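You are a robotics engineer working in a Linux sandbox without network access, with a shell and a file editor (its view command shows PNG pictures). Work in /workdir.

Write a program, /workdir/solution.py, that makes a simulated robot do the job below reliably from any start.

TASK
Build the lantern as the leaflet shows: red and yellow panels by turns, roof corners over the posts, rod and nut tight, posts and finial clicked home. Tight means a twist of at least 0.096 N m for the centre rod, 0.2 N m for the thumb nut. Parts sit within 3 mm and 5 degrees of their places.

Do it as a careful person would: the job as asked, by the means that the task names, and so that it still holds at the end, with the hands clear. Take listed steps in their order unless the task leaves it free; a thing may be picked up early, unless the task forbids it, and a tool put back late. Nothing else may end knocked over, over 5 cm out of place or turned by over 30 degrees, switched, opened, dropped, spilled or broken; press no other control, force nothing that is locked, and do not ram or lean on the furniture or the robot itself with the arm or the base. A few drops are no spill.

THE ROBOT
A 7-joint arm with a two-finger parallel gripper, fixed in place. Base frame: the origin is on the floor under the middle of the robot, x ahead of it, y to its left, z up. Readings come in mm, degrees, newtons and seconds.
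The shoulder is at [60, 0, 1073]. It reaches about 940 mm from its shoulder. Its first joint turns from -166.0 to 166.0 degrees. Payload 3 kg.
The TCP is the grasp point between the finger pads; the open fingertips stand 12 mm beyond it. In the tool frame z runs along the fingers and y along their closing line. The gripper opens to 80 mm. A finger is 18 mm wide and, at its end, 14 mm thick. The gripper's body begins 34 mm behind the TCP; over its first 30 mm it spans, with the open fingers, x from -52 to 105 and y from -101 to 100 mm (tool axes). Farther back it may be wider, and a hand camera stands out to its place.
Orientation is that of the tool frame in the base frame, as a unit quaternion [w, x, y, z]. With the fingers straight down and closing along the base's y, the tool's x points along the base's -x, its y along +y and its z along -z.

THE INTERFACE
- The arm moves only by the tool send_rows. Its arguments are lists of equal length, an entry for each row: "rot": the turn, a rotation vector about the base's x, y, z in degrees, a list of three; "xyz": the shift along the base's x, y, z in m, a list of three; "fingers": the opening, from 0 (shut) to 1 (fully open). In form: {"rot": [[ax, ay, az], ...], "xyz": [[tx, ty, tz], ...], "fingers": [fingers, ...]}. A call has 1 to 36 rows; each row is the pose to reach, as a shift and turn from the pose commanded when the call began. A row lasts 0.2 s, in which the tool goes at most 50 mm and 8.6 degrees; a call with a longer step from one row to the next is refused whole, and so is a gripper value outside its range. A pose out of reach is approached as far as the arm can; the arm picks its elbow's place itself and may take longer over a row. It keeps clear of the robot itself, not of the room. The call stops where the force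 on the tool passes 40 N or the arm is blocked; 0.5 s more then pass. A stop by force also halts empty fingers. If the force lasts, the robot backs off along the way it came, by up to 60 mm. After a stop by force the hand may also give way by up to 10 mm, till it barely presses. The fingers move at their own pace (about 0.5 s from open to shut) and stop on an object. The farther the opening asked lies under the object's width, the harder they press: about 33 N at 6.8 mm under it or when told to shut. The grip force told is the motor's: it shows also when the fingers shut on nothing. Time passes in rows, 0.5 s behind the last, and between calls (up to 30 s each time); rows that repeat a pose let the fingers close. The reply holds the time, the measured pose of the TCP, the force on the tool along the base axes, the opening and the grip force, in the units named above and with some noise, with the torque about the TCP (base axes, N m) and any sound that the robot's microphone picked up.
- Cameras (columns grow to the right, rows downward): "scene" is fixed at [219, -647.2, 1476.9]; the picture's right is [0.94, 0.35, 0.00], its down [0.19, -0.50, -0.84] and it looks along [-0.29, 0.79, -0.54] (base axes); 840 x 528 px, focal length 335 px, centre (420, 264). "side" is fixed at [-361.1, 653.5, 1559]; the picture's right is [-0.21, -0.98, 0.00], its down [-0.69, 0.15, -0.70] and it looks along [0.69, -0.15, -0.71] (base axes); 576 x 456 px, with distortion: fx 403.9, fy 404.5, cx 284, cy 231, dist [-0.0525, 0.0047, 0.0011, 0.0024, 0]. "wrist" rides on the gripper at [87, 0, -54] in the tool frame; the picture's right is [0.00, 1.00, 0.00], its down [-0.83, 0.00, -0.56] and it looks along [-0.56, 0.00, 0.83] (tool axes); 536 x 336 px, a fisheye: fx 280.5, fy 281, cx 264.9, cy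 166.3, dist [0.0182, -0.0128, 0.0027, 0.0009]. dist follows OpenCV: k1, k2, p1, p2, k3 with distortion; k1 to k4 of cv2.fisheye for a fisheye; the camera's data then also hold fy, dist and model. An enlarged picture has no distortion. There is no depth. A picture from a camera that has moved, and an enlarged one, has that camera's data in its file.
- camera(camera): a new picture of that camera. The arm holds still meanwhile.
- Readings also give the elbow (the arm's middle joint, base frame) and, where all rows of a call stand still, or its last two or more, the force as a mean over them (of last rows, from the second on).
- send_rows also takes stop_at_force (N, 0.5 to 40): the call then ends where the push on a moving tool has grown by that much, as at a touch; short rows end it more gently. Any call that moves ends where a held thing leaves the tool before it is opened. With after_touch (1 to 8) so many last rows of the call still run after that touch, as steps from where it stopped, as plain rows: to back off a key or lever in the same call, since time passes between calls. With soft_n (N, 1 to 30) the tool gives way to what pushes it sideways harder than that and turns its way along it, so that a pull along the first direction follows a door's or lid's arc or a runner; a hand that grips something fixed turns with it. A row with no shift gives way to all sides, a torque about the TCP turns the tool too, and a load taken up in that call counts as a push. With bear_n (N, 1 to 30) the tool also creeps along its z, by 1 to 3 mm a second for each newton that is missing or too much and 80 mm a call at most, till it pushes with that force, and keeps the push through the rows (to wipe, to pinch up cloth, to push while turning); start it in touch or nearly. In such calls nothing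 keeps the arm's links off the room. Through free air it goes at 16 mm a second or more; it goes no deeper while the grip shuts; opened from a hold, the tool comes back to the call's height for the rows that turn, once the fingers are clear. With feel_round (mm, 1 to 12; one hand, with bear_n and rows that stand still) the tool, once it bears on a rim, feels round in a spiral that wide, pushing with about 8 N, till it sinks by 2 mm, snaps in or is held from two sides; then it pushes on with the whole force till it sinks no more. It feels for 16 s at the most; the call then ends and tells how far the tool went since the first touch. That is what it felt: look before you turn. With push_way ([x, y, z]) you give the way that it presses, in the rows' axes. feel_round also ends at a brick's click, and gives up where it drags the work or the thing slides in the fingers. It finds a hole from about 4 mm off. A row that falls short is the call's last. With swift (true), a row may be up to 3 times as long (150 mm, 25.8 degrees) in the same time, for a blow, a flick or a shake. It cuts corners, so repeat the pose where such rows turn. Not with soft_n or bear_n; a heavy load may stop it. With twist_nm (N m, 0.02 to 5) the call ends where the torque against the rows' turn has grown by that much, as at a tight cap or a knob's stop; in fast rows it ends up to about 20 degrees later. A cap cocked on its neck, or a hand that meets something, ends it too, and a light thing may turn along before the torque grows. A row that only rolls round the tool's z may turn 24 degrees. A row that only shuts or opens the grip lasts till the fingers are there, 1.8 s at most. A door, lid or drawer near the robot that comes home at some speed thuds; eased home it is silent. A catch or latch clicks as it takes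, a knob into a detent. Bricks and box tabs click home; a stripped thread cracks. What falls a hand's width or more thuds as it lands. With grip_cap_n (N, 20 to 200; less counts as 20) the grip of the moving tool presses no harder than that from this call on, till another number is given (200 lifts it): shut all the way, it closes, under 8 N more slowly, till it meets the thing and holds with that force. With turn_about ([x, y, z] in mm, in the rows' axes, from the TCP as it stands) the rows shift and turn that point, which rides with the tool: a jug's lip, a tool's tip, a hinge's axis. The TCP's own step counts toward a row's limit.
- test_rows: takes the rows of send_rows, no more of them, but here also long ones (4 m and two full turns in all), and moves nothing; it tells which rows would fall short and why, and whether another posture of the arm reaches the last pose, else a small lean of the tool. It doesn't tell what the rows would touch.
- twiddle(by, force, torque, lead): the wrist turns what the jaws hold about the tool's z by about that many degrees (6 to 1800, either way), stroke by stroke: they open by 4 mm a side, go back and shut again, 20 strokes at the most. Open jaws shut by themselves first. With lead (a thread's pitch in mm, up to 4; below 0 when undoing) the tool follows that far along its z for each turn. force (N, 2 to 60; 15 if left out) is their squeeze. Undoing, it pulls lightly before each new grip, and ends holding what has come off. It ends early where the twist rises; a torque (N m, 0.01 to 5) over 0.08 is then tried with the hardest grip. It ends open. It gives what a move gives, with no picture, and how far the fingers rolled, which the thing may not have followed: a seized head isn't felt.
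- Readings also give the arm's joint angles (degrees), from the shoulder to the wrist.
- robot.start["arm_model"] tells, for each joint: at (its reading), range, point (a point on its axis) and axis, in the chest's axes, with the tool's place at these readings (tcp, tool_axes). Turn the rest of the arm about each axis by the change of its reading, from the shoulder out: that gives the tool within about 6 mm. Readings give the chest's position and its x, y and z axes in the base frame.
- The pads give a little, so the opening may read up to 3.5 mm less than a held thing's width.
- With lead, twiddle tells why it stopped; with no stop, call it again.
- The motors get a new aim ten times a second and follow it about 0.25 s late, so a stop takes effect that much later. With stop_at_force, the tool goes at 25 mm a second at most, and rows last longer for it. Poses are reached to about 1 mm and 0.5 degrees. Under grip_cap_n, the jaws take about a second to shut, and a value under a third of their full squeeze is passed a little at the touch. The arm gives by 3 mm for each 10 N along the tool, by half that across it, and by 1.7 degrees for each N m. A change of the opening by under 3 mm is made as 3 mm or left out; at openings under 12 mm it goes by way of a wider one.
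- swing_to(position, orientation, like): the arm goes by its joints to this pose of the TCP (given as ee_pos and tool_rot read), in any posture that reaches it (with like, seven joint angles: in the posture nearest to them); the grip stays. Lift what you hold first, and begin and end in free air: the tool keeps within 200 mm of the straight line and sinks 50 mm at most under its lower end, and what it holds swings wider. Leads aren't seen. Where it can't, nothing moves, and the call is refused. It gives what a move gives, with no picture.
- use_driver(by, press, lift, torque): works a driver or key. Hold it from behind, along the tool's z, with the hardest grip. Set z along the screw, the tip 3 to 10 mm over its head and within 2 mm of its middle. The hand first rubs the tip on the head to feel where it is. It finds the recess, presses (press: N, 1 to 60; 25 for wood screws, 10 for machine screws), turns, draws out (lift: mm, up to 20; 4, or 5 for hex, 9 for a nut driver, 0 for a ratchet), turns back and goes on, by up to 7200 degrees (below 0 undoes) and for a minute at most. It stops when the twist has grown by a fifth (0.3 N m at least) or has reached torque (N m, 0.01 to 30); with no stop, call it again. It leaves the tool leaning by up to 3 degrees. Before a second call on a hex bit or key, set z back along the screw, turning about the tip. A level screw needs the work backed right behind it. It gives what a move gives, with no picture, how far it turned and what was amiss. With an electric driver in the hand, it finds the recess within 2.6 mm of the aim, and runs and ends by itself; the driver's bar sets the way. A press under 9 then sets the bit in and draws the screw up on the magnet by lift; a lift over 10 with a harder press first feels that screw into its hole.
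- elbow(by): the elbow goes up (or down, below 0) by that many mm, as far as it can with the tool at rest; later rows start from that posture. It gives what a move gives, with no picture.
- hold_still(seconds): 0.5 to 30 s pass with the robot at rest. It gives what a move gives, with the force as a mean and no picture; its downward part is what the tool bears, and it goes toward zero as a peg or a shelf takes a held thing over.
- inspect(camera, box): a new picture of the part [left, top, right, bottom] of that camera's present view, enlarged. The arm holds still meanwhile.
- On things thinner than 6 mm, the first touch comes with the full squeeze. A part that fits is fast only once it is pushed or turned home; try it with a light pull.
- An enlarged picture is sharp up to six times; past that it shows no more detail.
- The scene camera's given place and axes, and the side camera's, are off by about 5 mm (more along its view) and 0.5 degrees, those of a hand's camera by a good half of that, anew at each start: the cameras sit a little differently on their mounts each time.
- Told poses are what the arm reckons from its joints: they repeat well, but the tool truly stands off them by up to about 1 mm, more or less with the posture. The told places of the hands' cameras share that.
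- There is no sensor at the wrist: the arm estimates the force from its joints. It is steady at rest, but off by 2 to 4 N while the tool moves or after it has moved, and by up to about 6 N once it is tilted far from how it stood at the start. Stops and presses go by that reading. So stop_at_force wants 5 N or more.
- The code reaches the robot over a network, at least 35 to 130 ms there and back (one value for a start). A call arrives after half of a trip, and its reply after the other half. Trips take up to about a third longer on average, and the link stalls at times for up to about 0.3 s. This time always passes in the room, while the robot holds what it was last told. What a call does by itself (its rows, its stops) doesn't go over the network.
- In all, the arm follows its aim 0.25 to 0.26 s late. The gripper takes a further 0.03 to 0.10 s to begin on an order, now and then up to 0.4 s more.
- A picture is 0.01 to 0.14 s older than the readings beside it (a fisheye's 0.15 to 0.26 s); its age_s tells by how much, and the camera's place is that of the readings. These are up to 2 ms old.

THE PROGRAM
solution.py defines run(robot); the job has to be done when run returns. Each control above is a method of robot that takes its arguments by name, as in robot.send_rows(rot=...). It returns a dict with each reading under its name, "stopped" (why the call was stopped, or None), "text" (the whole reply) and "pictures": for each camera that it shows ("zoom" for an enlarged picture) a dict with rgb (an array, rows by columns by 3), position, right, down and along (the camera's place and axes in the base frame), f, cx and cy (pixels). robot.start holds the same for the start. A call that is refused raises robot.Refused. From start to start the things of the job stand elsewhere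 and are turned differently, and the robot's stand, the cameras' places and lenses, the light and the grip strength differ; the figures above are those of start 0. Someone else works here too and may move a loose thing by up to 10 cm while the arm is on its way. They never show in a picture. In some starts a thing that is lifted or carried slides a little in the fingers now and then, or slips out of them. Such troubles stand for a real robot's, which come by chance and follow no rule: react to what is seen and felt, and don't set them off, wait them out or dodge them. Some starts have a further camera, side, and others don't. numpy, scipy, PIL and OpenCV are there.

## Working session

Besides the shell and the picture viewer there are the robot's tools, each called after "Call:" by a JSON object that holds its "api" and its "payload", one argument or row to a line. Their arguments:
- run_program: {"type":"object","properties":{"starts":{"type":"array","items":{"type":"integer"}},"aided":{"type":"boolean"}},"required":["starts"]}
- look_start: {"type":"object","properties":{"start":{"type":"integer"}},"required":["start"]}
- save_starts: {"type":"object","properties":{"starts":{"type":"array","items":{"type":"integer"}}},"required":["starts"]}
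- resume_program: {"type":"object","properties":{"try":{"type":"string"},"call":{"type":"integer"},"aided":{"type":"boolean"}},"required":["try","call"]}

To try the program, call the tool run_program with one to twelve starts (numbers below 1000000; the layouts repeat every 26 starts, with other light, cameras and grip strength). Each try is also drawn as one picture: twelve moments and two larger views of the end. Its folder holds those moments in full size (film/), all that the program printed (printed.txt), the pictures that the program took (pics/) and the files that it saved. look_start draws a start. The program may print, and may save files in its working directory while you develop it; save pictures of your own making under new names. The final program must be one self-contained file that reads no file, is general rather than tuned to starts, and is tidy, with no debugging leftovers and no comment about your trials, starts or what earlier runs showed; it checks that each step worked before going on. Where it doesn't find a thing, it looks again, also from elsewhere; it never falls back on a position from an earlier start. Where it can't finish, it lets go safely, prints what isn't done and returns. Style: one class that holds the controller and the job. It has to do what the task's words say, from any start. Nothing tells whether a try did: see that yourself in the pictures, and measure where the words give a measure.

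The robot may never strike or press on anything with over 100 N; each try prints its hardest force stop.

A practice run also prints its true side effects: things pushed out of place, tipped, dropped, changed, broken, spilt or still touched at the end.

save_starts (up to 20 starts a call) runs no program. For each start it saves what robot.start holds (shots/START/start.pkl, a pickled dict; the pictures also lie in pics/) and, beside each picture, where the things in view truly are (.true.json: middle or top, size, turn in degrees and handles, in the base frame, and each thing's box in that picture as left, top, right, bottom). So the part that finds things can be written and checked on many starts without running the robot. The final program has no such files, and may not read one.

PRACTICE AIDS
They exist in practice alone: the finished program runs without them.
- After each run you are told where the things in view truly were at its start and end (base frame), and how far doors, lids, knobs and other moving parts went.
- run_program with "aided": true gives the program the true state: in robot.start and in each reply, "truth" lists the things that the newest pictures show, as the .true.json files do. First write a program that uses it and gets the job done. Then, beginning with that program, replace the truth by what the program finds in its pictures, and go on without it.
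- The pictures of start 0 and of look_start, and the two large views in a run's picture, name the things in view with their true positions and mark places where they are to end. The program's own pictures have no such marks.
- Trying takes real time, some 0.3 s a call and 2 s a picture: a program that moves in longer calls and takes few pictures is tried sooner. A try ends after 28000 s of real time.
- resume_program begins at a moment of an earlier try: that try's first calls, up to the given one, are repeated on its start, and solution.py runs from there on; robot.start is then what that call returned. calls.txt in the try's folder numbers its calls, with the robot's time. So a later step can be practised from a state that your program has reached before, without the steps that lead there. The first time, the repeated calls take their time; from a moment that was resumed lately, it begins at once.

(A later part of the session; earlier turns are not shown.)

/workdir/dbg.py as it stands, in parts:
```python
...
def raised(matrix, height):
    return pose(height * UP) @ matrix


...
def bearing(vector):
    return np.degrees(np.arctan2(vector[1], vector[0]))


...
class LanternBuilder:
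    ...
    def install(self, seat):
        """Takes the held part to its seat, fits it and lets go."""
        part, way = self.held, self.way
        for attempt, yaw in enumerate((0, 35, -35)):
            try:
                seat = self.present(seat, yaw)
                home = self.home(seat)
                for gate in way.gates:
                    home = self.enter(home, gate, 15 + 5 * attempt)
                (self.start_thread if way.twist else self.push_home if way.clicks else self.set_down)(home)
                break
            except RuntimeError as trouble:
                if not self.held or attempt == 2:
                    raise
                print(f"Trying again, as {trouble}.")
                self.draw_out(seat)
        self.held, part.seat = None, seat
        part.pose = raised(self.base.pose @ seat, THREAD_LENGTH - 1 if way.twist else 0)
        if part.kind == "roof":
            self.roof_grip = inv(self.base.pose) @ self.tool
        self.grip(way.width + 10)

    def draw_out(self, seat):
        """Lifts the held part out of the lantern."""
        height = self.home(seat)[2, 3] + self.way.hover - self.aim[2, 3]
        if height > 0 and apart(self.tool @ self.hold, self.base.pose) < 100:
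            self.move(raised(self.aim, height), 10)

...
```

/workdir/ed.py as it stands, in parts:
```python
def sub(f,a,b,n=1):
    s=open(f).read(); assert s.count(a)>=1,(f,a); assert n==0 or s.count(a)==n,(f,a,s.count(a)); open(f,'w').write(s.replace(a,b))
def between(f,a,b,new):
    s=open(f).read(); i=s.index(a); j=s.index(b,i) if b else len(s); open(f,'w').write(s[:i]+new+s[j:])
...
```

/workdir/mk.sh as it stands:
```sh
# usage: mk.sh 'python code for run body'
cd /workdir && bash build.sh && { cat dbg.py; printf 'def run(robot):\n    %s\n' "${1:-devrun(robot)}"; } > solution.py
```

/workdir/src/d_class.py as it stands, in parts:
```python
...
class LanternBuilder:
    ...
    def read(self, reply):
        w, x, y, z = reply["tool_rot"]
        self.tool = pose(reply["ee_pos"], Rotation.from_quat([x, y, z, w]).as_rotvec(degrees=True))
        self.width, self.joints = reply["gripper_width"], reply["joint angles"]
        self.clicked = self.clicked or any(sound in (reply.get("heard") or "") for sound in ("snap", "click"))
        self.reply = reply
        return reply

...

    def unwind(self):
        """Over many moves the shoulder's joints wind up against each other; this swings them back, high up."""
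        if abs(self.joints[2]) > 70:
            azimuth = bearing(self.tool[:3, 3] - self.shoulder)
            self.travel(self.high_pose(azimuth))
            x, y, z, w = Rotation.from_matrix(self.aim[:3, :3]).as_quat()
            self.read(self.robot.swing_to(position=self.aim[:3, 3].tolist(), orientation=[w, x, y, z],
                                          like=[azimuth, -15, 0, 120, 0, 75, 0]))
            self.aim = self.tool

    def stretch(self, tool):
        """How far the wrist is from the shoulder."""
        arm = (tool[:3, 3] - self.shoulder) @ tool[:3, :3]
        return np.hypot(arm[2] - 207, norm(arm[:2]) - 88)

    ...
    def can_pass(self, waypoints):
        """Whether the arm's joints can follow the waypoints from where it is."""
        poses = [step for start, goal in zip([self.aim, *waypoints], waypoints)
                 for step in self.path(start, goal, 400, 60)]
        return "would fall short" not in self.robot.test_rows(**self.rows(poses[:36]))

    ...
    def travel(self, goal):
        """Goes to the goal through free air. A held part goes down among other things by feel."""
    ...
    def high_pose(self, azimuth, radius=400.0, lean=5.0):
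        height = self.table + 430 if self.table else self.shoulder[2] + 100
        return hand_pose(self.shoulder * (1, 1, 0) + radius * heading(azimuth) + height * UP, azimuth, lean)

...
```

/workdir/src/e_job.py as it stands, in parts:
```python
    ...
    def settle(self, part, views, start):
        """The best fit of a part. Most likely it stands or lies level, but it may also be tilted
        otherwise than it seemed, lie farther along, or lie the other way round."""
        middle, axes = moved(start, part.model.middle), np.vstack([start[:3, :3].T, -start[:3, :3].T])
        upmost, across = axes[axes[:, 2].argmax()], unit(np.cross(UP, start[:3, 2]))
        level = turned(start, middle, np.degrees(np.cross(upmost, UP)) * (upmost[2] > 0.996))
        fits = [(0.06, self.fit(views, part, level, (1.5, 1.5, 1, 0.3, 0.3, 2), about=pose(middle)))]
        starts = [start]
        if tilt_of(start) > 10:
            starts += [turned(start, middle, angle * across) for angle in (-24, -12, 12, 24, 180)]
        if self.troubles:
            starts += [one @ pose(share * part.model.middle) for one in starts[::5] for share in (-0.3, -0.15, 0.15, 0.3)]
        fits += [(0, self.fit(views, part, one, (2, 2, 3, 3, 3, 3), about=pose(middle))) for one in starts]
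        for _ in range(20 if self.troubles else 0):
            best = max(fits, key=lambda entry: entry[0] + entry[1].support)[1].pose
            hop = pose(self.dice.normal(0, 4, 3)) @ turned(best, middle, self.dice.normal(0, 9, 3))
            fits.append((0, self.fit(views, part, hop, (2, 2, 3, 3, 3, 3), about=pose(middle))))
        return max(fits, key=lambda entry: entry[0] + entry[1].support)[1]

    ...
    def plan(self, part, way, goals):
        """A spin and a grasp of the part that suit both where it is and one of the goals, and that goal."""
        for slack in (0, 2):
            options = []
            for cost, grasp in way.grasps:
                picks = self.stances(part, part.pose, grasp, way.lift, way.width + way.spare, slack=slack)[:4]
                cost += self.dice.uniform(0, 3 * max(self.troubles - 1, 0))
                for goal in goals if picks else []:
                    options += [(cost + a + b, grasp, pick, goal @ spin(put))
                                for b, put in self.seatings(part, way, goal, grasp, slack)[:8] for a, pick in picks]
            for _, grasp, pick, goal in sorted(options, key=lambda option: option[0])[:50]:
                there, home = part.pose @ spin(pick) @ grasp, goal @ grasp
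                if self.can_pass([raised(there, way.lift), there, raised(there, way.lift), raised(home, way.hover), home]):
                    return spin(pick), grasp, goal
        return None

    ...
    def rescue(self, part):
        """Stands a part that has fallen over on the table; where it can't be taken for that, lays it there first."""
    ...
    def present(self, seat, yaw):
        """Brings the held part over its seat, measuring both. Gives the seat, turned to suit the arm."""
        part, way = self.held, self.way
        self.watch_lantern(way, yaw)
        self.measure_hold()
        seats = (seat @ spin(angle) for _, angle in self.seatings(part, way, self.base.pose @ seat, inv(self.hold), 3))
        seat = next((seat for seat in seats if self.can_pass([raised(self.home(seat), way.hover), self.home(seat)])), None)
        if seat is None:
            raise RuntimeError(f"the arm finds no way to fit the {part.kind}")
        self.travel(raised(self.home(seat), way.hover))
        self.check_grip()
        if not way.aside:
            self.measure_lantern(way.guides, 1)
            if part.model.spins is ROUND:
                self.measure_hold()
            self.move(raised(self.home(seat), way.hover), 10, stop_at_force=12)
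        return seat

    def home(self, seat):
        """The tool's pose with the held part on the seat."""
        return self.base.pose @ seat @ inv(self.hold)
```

```bash
cd /workdir && awk '$1>=340 && $1<=358' runs/041_start37/trace.txt | cut -c1-200; cat src/a_geo.py | sed -n 1,150p
```

```text
340 send_rows t947.1 [404.4, 348.5, 901.1] w54.9 g23 F[-1.9, 0.9, -1.1] J[134, 57, -73, 131, 2, 50, -54] 
341 send_rows t949.1 [397.3, 367.1, 901.5] w54.9 g23 F[-2.9, -1.5, -1.6] J[131, 59, -69, 124, -5, 58, -66] 
344 send_rows t955.7 [397.4, 368.0, 860.5] w54.9 g23 F[-2.1, -0.2, -1.6] J[128, 62, -65, 123, -3, 56, -64] {'stop_at_force': 8}
345 send_rows t957.2 [397.2, 368.0, 857.4] w54.9 g23 F[-2.4, 0.0, -0.6] J[128, 62, -64, 123, -3, 56, -63] {'stop_at_force': 8}
346 send_rows t959.0 [397.1, 368.1, 857.4] w67.8 g0 F[-2.4, 0.1, -1.2] J[128, 62, -64, 123, -3, 56, -63] 
347 send_rows t960.7 [370.7, 398.2, 877.1] w67.8 g0 F[-2.1, 0.7, -0.8] J[130, 60, -65, 119, -4, 62, -63] 
348 send_rows t965.5 [390.2, 352.0, 972.0] w67.8 g0 F[0.1, 1.2, -2.2] J[132, 38, -92, 130, 45, 69, -2] 
349 send_rows t966.4 [390.2, 352.0, 972.0] w67.8 g0 F[0.1, 1.1, -2.2] J[132, 38, -92, 130, 45, 69, -3] 
351 send_rows t970.2 [407.8, 340.4, 971.5] w67.8 g0 F[-0.8, -0.3, -0.8] J[135, 24, -91, 133, 22, 55, -67] 
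353 send_rows t972.7 [362.6, 287.7, 944.9] w67.8 g0 F[1.0, -0.4, -0.8] J[164, 31, -113, 157, 63, 32, -67] 
354 send_rows t974.1 [362.7, 287.8, 944.9] w67.8 g0 F[1.1, -0.3, -0.8] J[164, 31, -112, 157, 62, 32, -67] 
355 send_rows t975.0 [362.7, 287.8, 944.9] w67.8 g0 F[1.0, -0.4, -0.8] J[164, 31, -112, 157, 62, 32, -67] 
356 send_rows t975.9 [362.7, 287.8, 944.9] w67.8 g0 F[1.0, -0.4, -0.7] J[164, 31, -112, 157, 62, 32, -67] 
357 send_rows t977.3 [362.7, 287.8, 944.9] w67.8 g0 F[1.0, -0.3, -0.8] J[164, 31, -112, 157, 62, 32, -67] 
358 send_rows t978.1 [362.7, 287.8, 944.9] w67.8 g0 F[0.9, -0.4, -0.8] J[164, 31, -112, 157, 62, 32, -67] 
"""Builds the six-sided lantern of the leaflet.

The wrist camera finds every part by its colour and measures it by fitting its outline.
Each part is then picked, measured again in the fingers, fitted, and checked in its place.
Lengths are in mm and angles in degrees; a pose is a 4 x 4 matrix.
"""
from types import SimpleNamespace

import cv2
import numpy as np
from numpy.linalg import inv, norm
from scipy.spatial.transform import Rotation

UP = np.array([0.0, 0.0, 1.0])


# ---------------------------------------------------------------- poses

def pose(at=(0, 0, 0), turn=(0, 0, 0)):
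    """The pose at a place, turned by a rotation vector."""
    matrix = np.eye(4)
    matrix[:3, :3] = Rotation.from_rotvec(turn, degrees=True).as_matrix()
    matrix[:3, 3] = at
    return matrix


def turn_of(matrix):
    return Rotation.from_matrix(matrix[:3, :3]).as_rotvec(degrees=True)


def spin(angle):
    return pose(turn=(0, 0, angle))


def raised(matrix, height):
    return pose(height * UP) @ matrix


def moved(matrix, points):
    return np.asarray(points, float) @ matrix[:3, :3].T + matrix[:3, 3]


def unit(vector):
    return vector / (norm(vector, axis=-1, keepdims=True) + 1e-12)


def heading(angle):
    angle = np.radians(angle)
    return np.stack([np.cos(angle), np.sin(angle), np.zeros_like(angle)], -1)


def bearing(vector):
    return np.degrees(np.arctan2(vector[1], vector[0]))


def tilt_of(matrix):
    return np.degrees(np.arccos(np.clip(matrix[2, 2], -1, 1)))


def apart(one, other):
    """The level distance between two poses."""
    return norm(one[:2, 3] - other[:2, 3])


def turned(matrix, point, turn):
    """The pose, turned about a point."""
    return pose(point, turn) @ pose(-point) @ matrix


def hand_pose(at, yaw=0, lean=0):
    """Fingers down, the camera looking along yaw; a lean above 0 lowers the camera's side."""
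    return pose(at, (0, 0, yaw)) @ pose(turn=(0, 180 - lean, 0))


def grid(radius, step):
    """Level points that fill a circle round the origin."""
    points = np.stack(np.meshgrid(*[np.arange(-radius, radius + 1, step)] * 2, [0.0]), -1).reshape(-1, 3)
    return points[norm(points, axis=1) <= radius]


def ramp(value, low, high):
    return np.clip((value - low) / (high - low), 0, 1)


# ---------------------------------------------------------------- solids

def block(middle, size, turn=(0, 0, 0)):
    return pose(middle, turn), np.array(size) / 2, False


def drum(radius, low, high, at=(0, 0, 0)):
    return pose(at + UP * (low + high) / 2), np.array([radius, radius, (high - low) / 2]), True


def prism(radius, low, high):
    """A six-sided prism with a corner on x."""
    size = (radius, radius * 3 ** 0.5, high - low)
    return [block(UP * (low + high) / 2, size, (0, 0, angle)) for angle in (0, 60, 120)]


def placed(matrix, solids):
    return [(matrix @ frame, half, is_round) for frame, half, is_round in solids]


def distances(points, solids):
    """How far each point lies outside the solids (below 0 inside)."""
    nearest = np.full(len(points), np.inf)
    for frame, half, is_round in solids:
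        local = np.abs((points - frame[:3, 3]) @ frame[:3, :3])
        if is_round:
            over = np.stack([np.hypot(local[:, 0], local[:, 1]), local[:, 2]], 1) - half[1:]
        else:
            over = local - half
        gap = norm(np.maximum(over, 0), axis=1) + np.minimum(over.max(1), 0)
        nearest = np.minimum(nearest, gap)
    return nearest


def skin(solids, pitch):
    """Points spread over the faces of the solids."""
    points = []
    for frame, half, is_round in solids:
        steps = [np.linspace(-1, 1, int(2 * h / pitch) + 2) for h in half]
        mesh = np.stack(np.meshgrid(*steps), -1).reshape(-1, 3)
        mesh = mesh[np.abs(mesh).max(1) == 1]
        if is_round:
            mesh[:, :2] /= np.maximum(norm(mesh[:, :2], axis=1, keepdims=True), 1)
        points.append(moved(frame, mesh * half))
    return np.vstack(points)


def hidden(eye, points, solids):
    """Which points lie behind the solids, seen from the eye."""
    covered = np.zeros(len(points), bool)
    for frame, half, is_round in solids:
        half = half - 0.3
        start = (points - frame[:3, 3]) @ frame[:3, :3]
        way = (eye - points) @ frame[:3, :3] + 1e-9
        ends = (-half - start) / way, (half - start) / way
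        enter, leave = np.minimum(*ends).max(1), np.maximum(*ends).min(1)
        if is_round:
            speed = (way[:, :2] ** 2).sum(1)
            middle = -(start * way)[:, :2].sum(1) / speed
            miss = ((start + middle[:, None] * way)[:, :2] ** 2).sum(1)
            chord = np.sqrt(np.maximum(half[0] ** 2 - miss, 0) / speed)
            enter, leave = np.maximum(enter, middle - chord), np.minimum(leave, middle + chord)
        covered |= np.maximum(enter, 0) < np.minimum(leave, 1)
    return covered
```

```bash
cd /workdir && cat ed.py && python3 - <<'E'
from ed import *
between(D,'    def unwind(self):','    def stretch(self, tool):','''    def unwind(self):
        """Over many moves the shoulder's joints wind up against each other; this swings them back, high up."""
        if abs(self.joints[2]) > (45 if self.troubles else 70):
            azimuth = bearing(self.tool[:3, 3] - self.shoulder)
            goal = self.high_pose(azimuth)
            with suppress(RuntimeError):
                self.travel(goal)
            x, y, z, w = Rotation.from_matrix(goal[:3, :3]).as_quat()
            self.read(self.robot.swing_to(position=goal[:3, 3].tolist(), orientation=[w, x, y, z],
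                                          like=[azimuth, -15, 0, 120, 0, 75, 0]))
            self.aim = self.tool

''')
sub(A,'from types import SimpleNamespace','from contextlib import suppress\nfrom types import SimpleNamespace')
E
grep -n "def unwind" -A16 src/d_class.py
```

```text
def sub(f,a,b,n=1):
    s=open(f).read(); assert s.count(a)>=1,(f,a); assert n==0 or s.count(a)==n,(f,a,s.count(a)); open(f,'w').write(s.replace(a,b))
def between(f,a,b,new):
    s=open(f).read(); i=s.index(a); j=s.index(b,i) if b else len(s); open(f,'w').write(s[:i]+new+s[j:])
A='src/a_geo.py'; J='src/e_job.py'; F='src/f_steps.py'; H='src/b2_handling.py'; D='src/d_class.py'; S='src/b_shapes.py'; C='src/c_sight.py'; Z='src/z_dev.py'
99:    def unwind(self):
100-        """Over many moves the shoulder's joints wind up against each other; this swings them back, high up."""
101-        if abs(self.joints[2]) > (45 if self.troubles else 70):
102-            azimuth = bearing(self.tool[:3, 3] - self.shoulder)
103-            goal = self.high_pose(azimuth)
104-            with suppress(RuntimeError):
105-                self.travel(goal)
106-            x, y, z, w = Rotation.from_matrix(goal[:3, :3]).as_quat()
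107-            self.read(self.robot.swing_to(position=goal[:3, 3].tolist(), orientation=[w, x, y, z],
108-                                          like=[azimuth, -15, 0, 120, 0, 75, 0]))
109-            self.aim = self.tool
110-
111-    def stretch(self, tool):
112-        """How far the wrist is from the shoulder."""
113-        arm = (tool[:3, 3] - self.shoulder) @ tool[:3, :3]
114-        return np.hypot(arm[2] - 207, norm(arm[:2]) - 88)
115-
```

```bash
cd /workdir && python3 - <<'E'
from ed import *
sub(F,'''            if self.troubles:
                self.rescue(part)
            self.troubles = max(self.troubles, 1)
''','''            if self.troubles:
                self.rescue(part)
            self.troubles = max(self.troubles, 1)
            self.unwind()
''')
sub(F,'''                self.draw_out(seat)
        self.held, part.seat = None, seat''','''                self.draw_out(seat)
                self.unwind()
        self.held, part.seat = None, seat''')
sub(J,'raised(home, way.hover), home]):','raised(home, way.hover), raised(home, -5)]):')
sub(J,'''self.can_pass([raised(self.home(seat), way.hover), self.home(seat)])), None)''','''self.can_pass([raised(self.home(seat), height) for height in (way.hover, -5)])), None)''')
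E
bash mk.sh && (timeout 500 python3 mock.py 1 7 13 2>&1 | tail -5); cat src/b_shapes.py | sed -n 1,157p
```

```text
1 {'stretch': (713, 'roof'), '-rad': (-466, 'rod'), 'yaw': (158, 'finial'), '-yaw': (100, 'rod'), '-room': (0, 'post', ['fill', 'install', 'push_home', 'lower', 'lower', 'move', 'send'], array([-0., -0., 14.]))} {} 16s
7 {'stretch': (714, 'red panel'), '-rad': (-389, 'roof'), 'yaw': (145, 'nut'), '-yaw': (100, 'rod'), '-room': (-1, 'post', ['fill', 'install', 'push_home', 'lower', 'lower', 'move', 'send'], array([ 0.,  0., 24.]))} {} 16s
13 {'stretch': (715, 'post'), '-rad': (-417, 'nut'), 'yaw': (134, 'nut'), '-yaw': (100, 'rod'), '-room': (0, 'post', ['fill', 'install', 'push_home', 'lower', 'lower', 'move', 'send'], array([-0., -0., 22.]))} {} 15s
# ---------------------------------------------------------------- the hand and the parts

BASE_HEIGHT = 34.0
TRAY_HEIGHT = 8.0
SOCKET_CIRCLE = 78.0
GROOVE_CIRCLE = 67.55
CORNERS = range(0, 360, 60)
ROW = np.array([(0, y, 0) for y in range(-125, 126, 50)], float)

PALM = [block((0, 0, -49), (38, 202, 26)), block((0, 0, -88), (48, 202, 54)),
        block((-41, 0, -66), (24, 40, 36)), block((92, 0, -69), (26, 28, 24), (0, -34, 0)),
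        block((55, 0, -85), (62, 12, 10), (0, -24, 0))]
ARM_SKIN = np.vstack([skin(PALM, 6), skin([block((0, 0, -135), (76, 190, 40)), drum(50, -270, -115)], 14)])


def fingers(opening):
    return [solid for side in (-1, 1) for solid in (
        block((0, side * (opening / 2 + 7.3), 1), (18, 14.6, 21)),
        block((0, side * (opening / 2 + 13), -23), (21, 26, 28)))]


def hand_skin(opening):
    return np.vstack([ARM_SKIN, skin(fingers(opening), 5)])


def line(start, end, pitch=4.0):
    """Points along an edge, each with the edge's direction."""
    start, end = np.array(start, float), np.array(end, float)
    count = max(2, int(norm(end - start) / pitch))
    share = (np.arange(count)[:, None] + 0.5) / count
    return np.hstack([start + share * (end - start), np.tile(unit(end - start), (count, 1))])


def ring(radius, height, at=(0, 0, 0), angles=np.arange(7.5, 360, 15)):
    return np.hstack([at + radius * heading(angles) + height * UP, heading(angles + 90)])


def loop(corners, pitch=4.0):
    return np.vstack([line(a, b, pitch) for a, b in zip(corners, np.roll(corners, -1, 0))])


def shifted_edges(matrix, edges):
    return np.hstack([moved(matrix, edges[:, :3]), edges[:, 3:] @ matrix[:3, :3].T])


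def sixfold(edges):
    return np.vstack([shifted_edges(spin(angle), np.vstack(edges)) for angle in CORNERS])


def shape(colour, spins, solids=(), edges=(), profile=(), rims=(), rack=()):
    """A part's model, its foot at the origin. It looks the same when turned about z by any of
    the spins. A turned part gives its profile as (radius, height) and the indices of crisp rims."""
    spans = [(r0, h0, r1, h1, np.zeros(3)) for (r0, h0), (r1, h1) in zip(profile, profile[1:]) if h1 - h0 >= 1]
    solids = [*solids, *(drum(min(r0, r1), h0, h1) for r0, h0, r1, h1, _ in spans)]
    points = skin(solids, 7)
    low, high = points.min(0), points.max(0)
    border = np.array([22, 22, 0])
    cloud = np.random.default_rng(0).uniform(low - border, high + border, (20000, 3))
    cloud = cloud[distances(cloud, rack) > 0]
    beside = distances(cloud * (1, 1, 0), solids)
    return SimpleNamespace(
        colour=colour, spins=spins, solids=solids, spans=spans, skin=points, rack=rack,
        edges=np.vstack([*edges, *(ring(*profile[k]) for k in rims)]),
        inside=cloud[distances(cloud, solids) < -1][:96], around=cloud[(beside > 8) & (beside < 22)][:96],
        middle=(low + high) / 2, radius=norm(points - (low + high) / 2, axis=1).max())


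def combined(parts, colour="", spins=(0,), rack=()):
    """One model of several upright parts, each given as its model and its pose."""
    whole = shape(colour, spins, [solid for model, where in parts for solid in placed(where, model.solids)],
                  [shifted_edges(where, model.edges) for model, where in parts], rack=rack)
    whole.spans = [(*span[:4], where[:3, 3]) for model, where in parts for span in model.spans]
    return whole


def base_shape():
    groove = [(GROOVE_CIRCLE + x, y, BASE_HEIGHT) for x, y in ((-2.3, -28.5), (2.3, -28.5), (2.3, 28.5), (-2.3, 28.5))]
    side = line(98 * heading(0) + BASE_HEIGHT * UP, 98 * heading(60) + BASE_HEIGHT * UP, 8)
    socket = ring(7.75, BASE_HEIGHT, (SOCKET_CIRCLE, 0, 0))
    return shape("wood", CORNERS, prism(98, 0, BASE_HEIGHT), [sixfold([side, socket, loop(moved(spin(30), groove), 6)])])


def frame_shape():
    solids = [block(5 * UP, (156, 10.5, 10), (0, 0, a)) for a in CORNERS[:3]] + [drum(14, 0, 10)]
    for a in CORNERS:
        solids += [block(GROOVE_CIRCLE * heading(a + 30) + 5 * UP, (14, 78, 10), (0, 0, a + 30)),
                   drum(12, 0, 10, SOCKET_CIRCLE * heading(a))]
    corner = (SOCKET_CIRCLE, 0, 0)
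    edges = [ring(5.8, 10, corner), ring(12, 10, corner, np.linspace(-70, 70, 8))]
    for side in (-1, 1):
        bar = moved(spin(30), [(GROOVE_CIRCLE + 7 * side, y, 10) for y in (-25, 25)])
        edges += [line(*bar, 5), line((18, 5.25 * side, 10), (60, 5.25 * side, 10), 5)]
    return shape("wood", CORNERS, solids, [sixfold(edges), ring(5.5, 10)])


def roof_shape():
    solids = prism(104, 0, 7) + prism(75, 7, 13) + prism(50, 13, 21) + prism(30, 21, 30)
    eave = line(104 * heading(0) + 7 * UP, 104 * heading(60) + 7 * UP, 5)
    return shape("red", CORNERS, solids, [sixfold([eave]), ring(4.5, 48)], [(16, 34), (16, 48)], [1])


def panel_shape(colour):
    edges = [loop([(x, y, z) for x, z in ((-28, 0), (28, 0), (28, 132), (-28, 132))]) for y in (-2, 2)]
    edges += [line((x, -1.6, z), (x, 1.6, z), 0.5) for x in (-28, 28) for z in (0, 132)]
    panel = shape(colour, (0, 180), [block(66 * UP, (56, 4, 132))], edges)
    border = loop([(x, 0, z) for x, z in ((-38, -10), (38, -10), (38, 142), (-38, 142))], 4.7)[:, :3]
    panel.around = np.random.default_rng(0).permutation(border)
    return panel


def leaflet_shape():
    corners = [(0, -210, 0), (300, -210, 0), (300, 210, 0), (0, 210, 0)]
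    return shape("pale", (0,), [block((150, 0, -2), (300, 420, 4))], [loop(corners, 10)])


ROUND = range(0, 360, 15)
SHAPES = {
    "base": base_shape(),
    "rod": shape("brass", ROUND, edges=[ring(8.1, 0)], rims=[1, 2, 5], rack=[block(14 * UP, (44, 44, 28))],
                 profile=[(8, 0), (8, 109.5), (6, 115), (3.8, 115), (3.8, 197.8), (3, 200)]),
    "lamp": shape("pale", ROUND, edges=[ring(9.4, 74.5)], profile=[(19, 0), (19, 18), (18, 18), (18, 74.5)], rims=[0, 1, 3]),
    "post": shape("red", ROUND, rims=[1, 2, 3, 4],
                  profile=[(6, 0), (7.4, 2), (7.4, 134.7), (3.9, 134.7), (3.9, 141.8), (1.9, 144.4)]),
    "red panel": panel_shape("red"),
    "yellow panel": panel_shape("yellow"),
    "frame": frame_shape(),
    "roof": roof_shape(),
    "nut": shape("brass", ROUND, edges=[ring(4.3, 13)], profile=[(14.42, 0), (14.42, 12.5)], rims=[0, 1]),
    "finial": shape("red", ROUND, edges=[ring(4.2, 0)], rims=[0, 1, 6],
                    profile=[(9, 0), (9, 9.8), (6, 13), (10, 17.2), (11.5, 20), (10.6, 26.5), (3.9, 33)]),
    "leaflet": leaflet_shape(),
}
SHAPES["post row"] = combined([(SHAPES["post"], pose(place)) for place in ROW], "red", (0, 180),
                              [block(10.5 * UP, (40, 290, 21))])
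SHAPES["panel row"] = combined([(SHAPES["red panel"], pose(place)) for place in ROW], "red or yellow", (0, 180),
                               [block(10 * UP, (76, 290, 20))])


def outline(model, eye):
    """The model's edges and, where it is turned, its contour from an eye in the model's axes. Each has
    an anchor that it moves with: a contour's lies on the axis, as a width is a poor measure of distance."""
    edges, anchors, below = [model.edges], [model.edges[:, :3]], None
    for r0, h0, r1, h1, foot in model.spans:
        toward, slope = (eye - foot) * (1, 1, 0), (r1 - r0) / (h1 - h0)
        cosine = (r0 + slope * (eye[2] - foot[2] - h0)) / (norm(toward) + 1e-9)
        angle, contour = np.degrees(np.arccos(np.clip(cosine, -1, 1))), []
        for side in (-1, 1):
            out = heading(bearing(toward) + side * angle)
            if abs(cosine) < 1:
                contour.append(line(foot + r0 * out + h0 * UP, foot + r1 * out + h1 * UP, np.clip((h1 - h0) / 10, 1, 4)))
            if below and below[:2] == (r0, h0) and slope < below[2]:
                arc = np.arange(min(angle, below[3]) + 4, max(angle, below[3]), 8)
                contour.append(ring(r0, h0, foot, bearing(toward) + side * arc))
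        edges += contour
        anchors += [foot * (1, 1, 0) + points[:, :3] * UP for points in contour]
        below = r1, h1, slope, angle
    return np.hstack([np.vstack(edges), np.vstack(anchors)])
```

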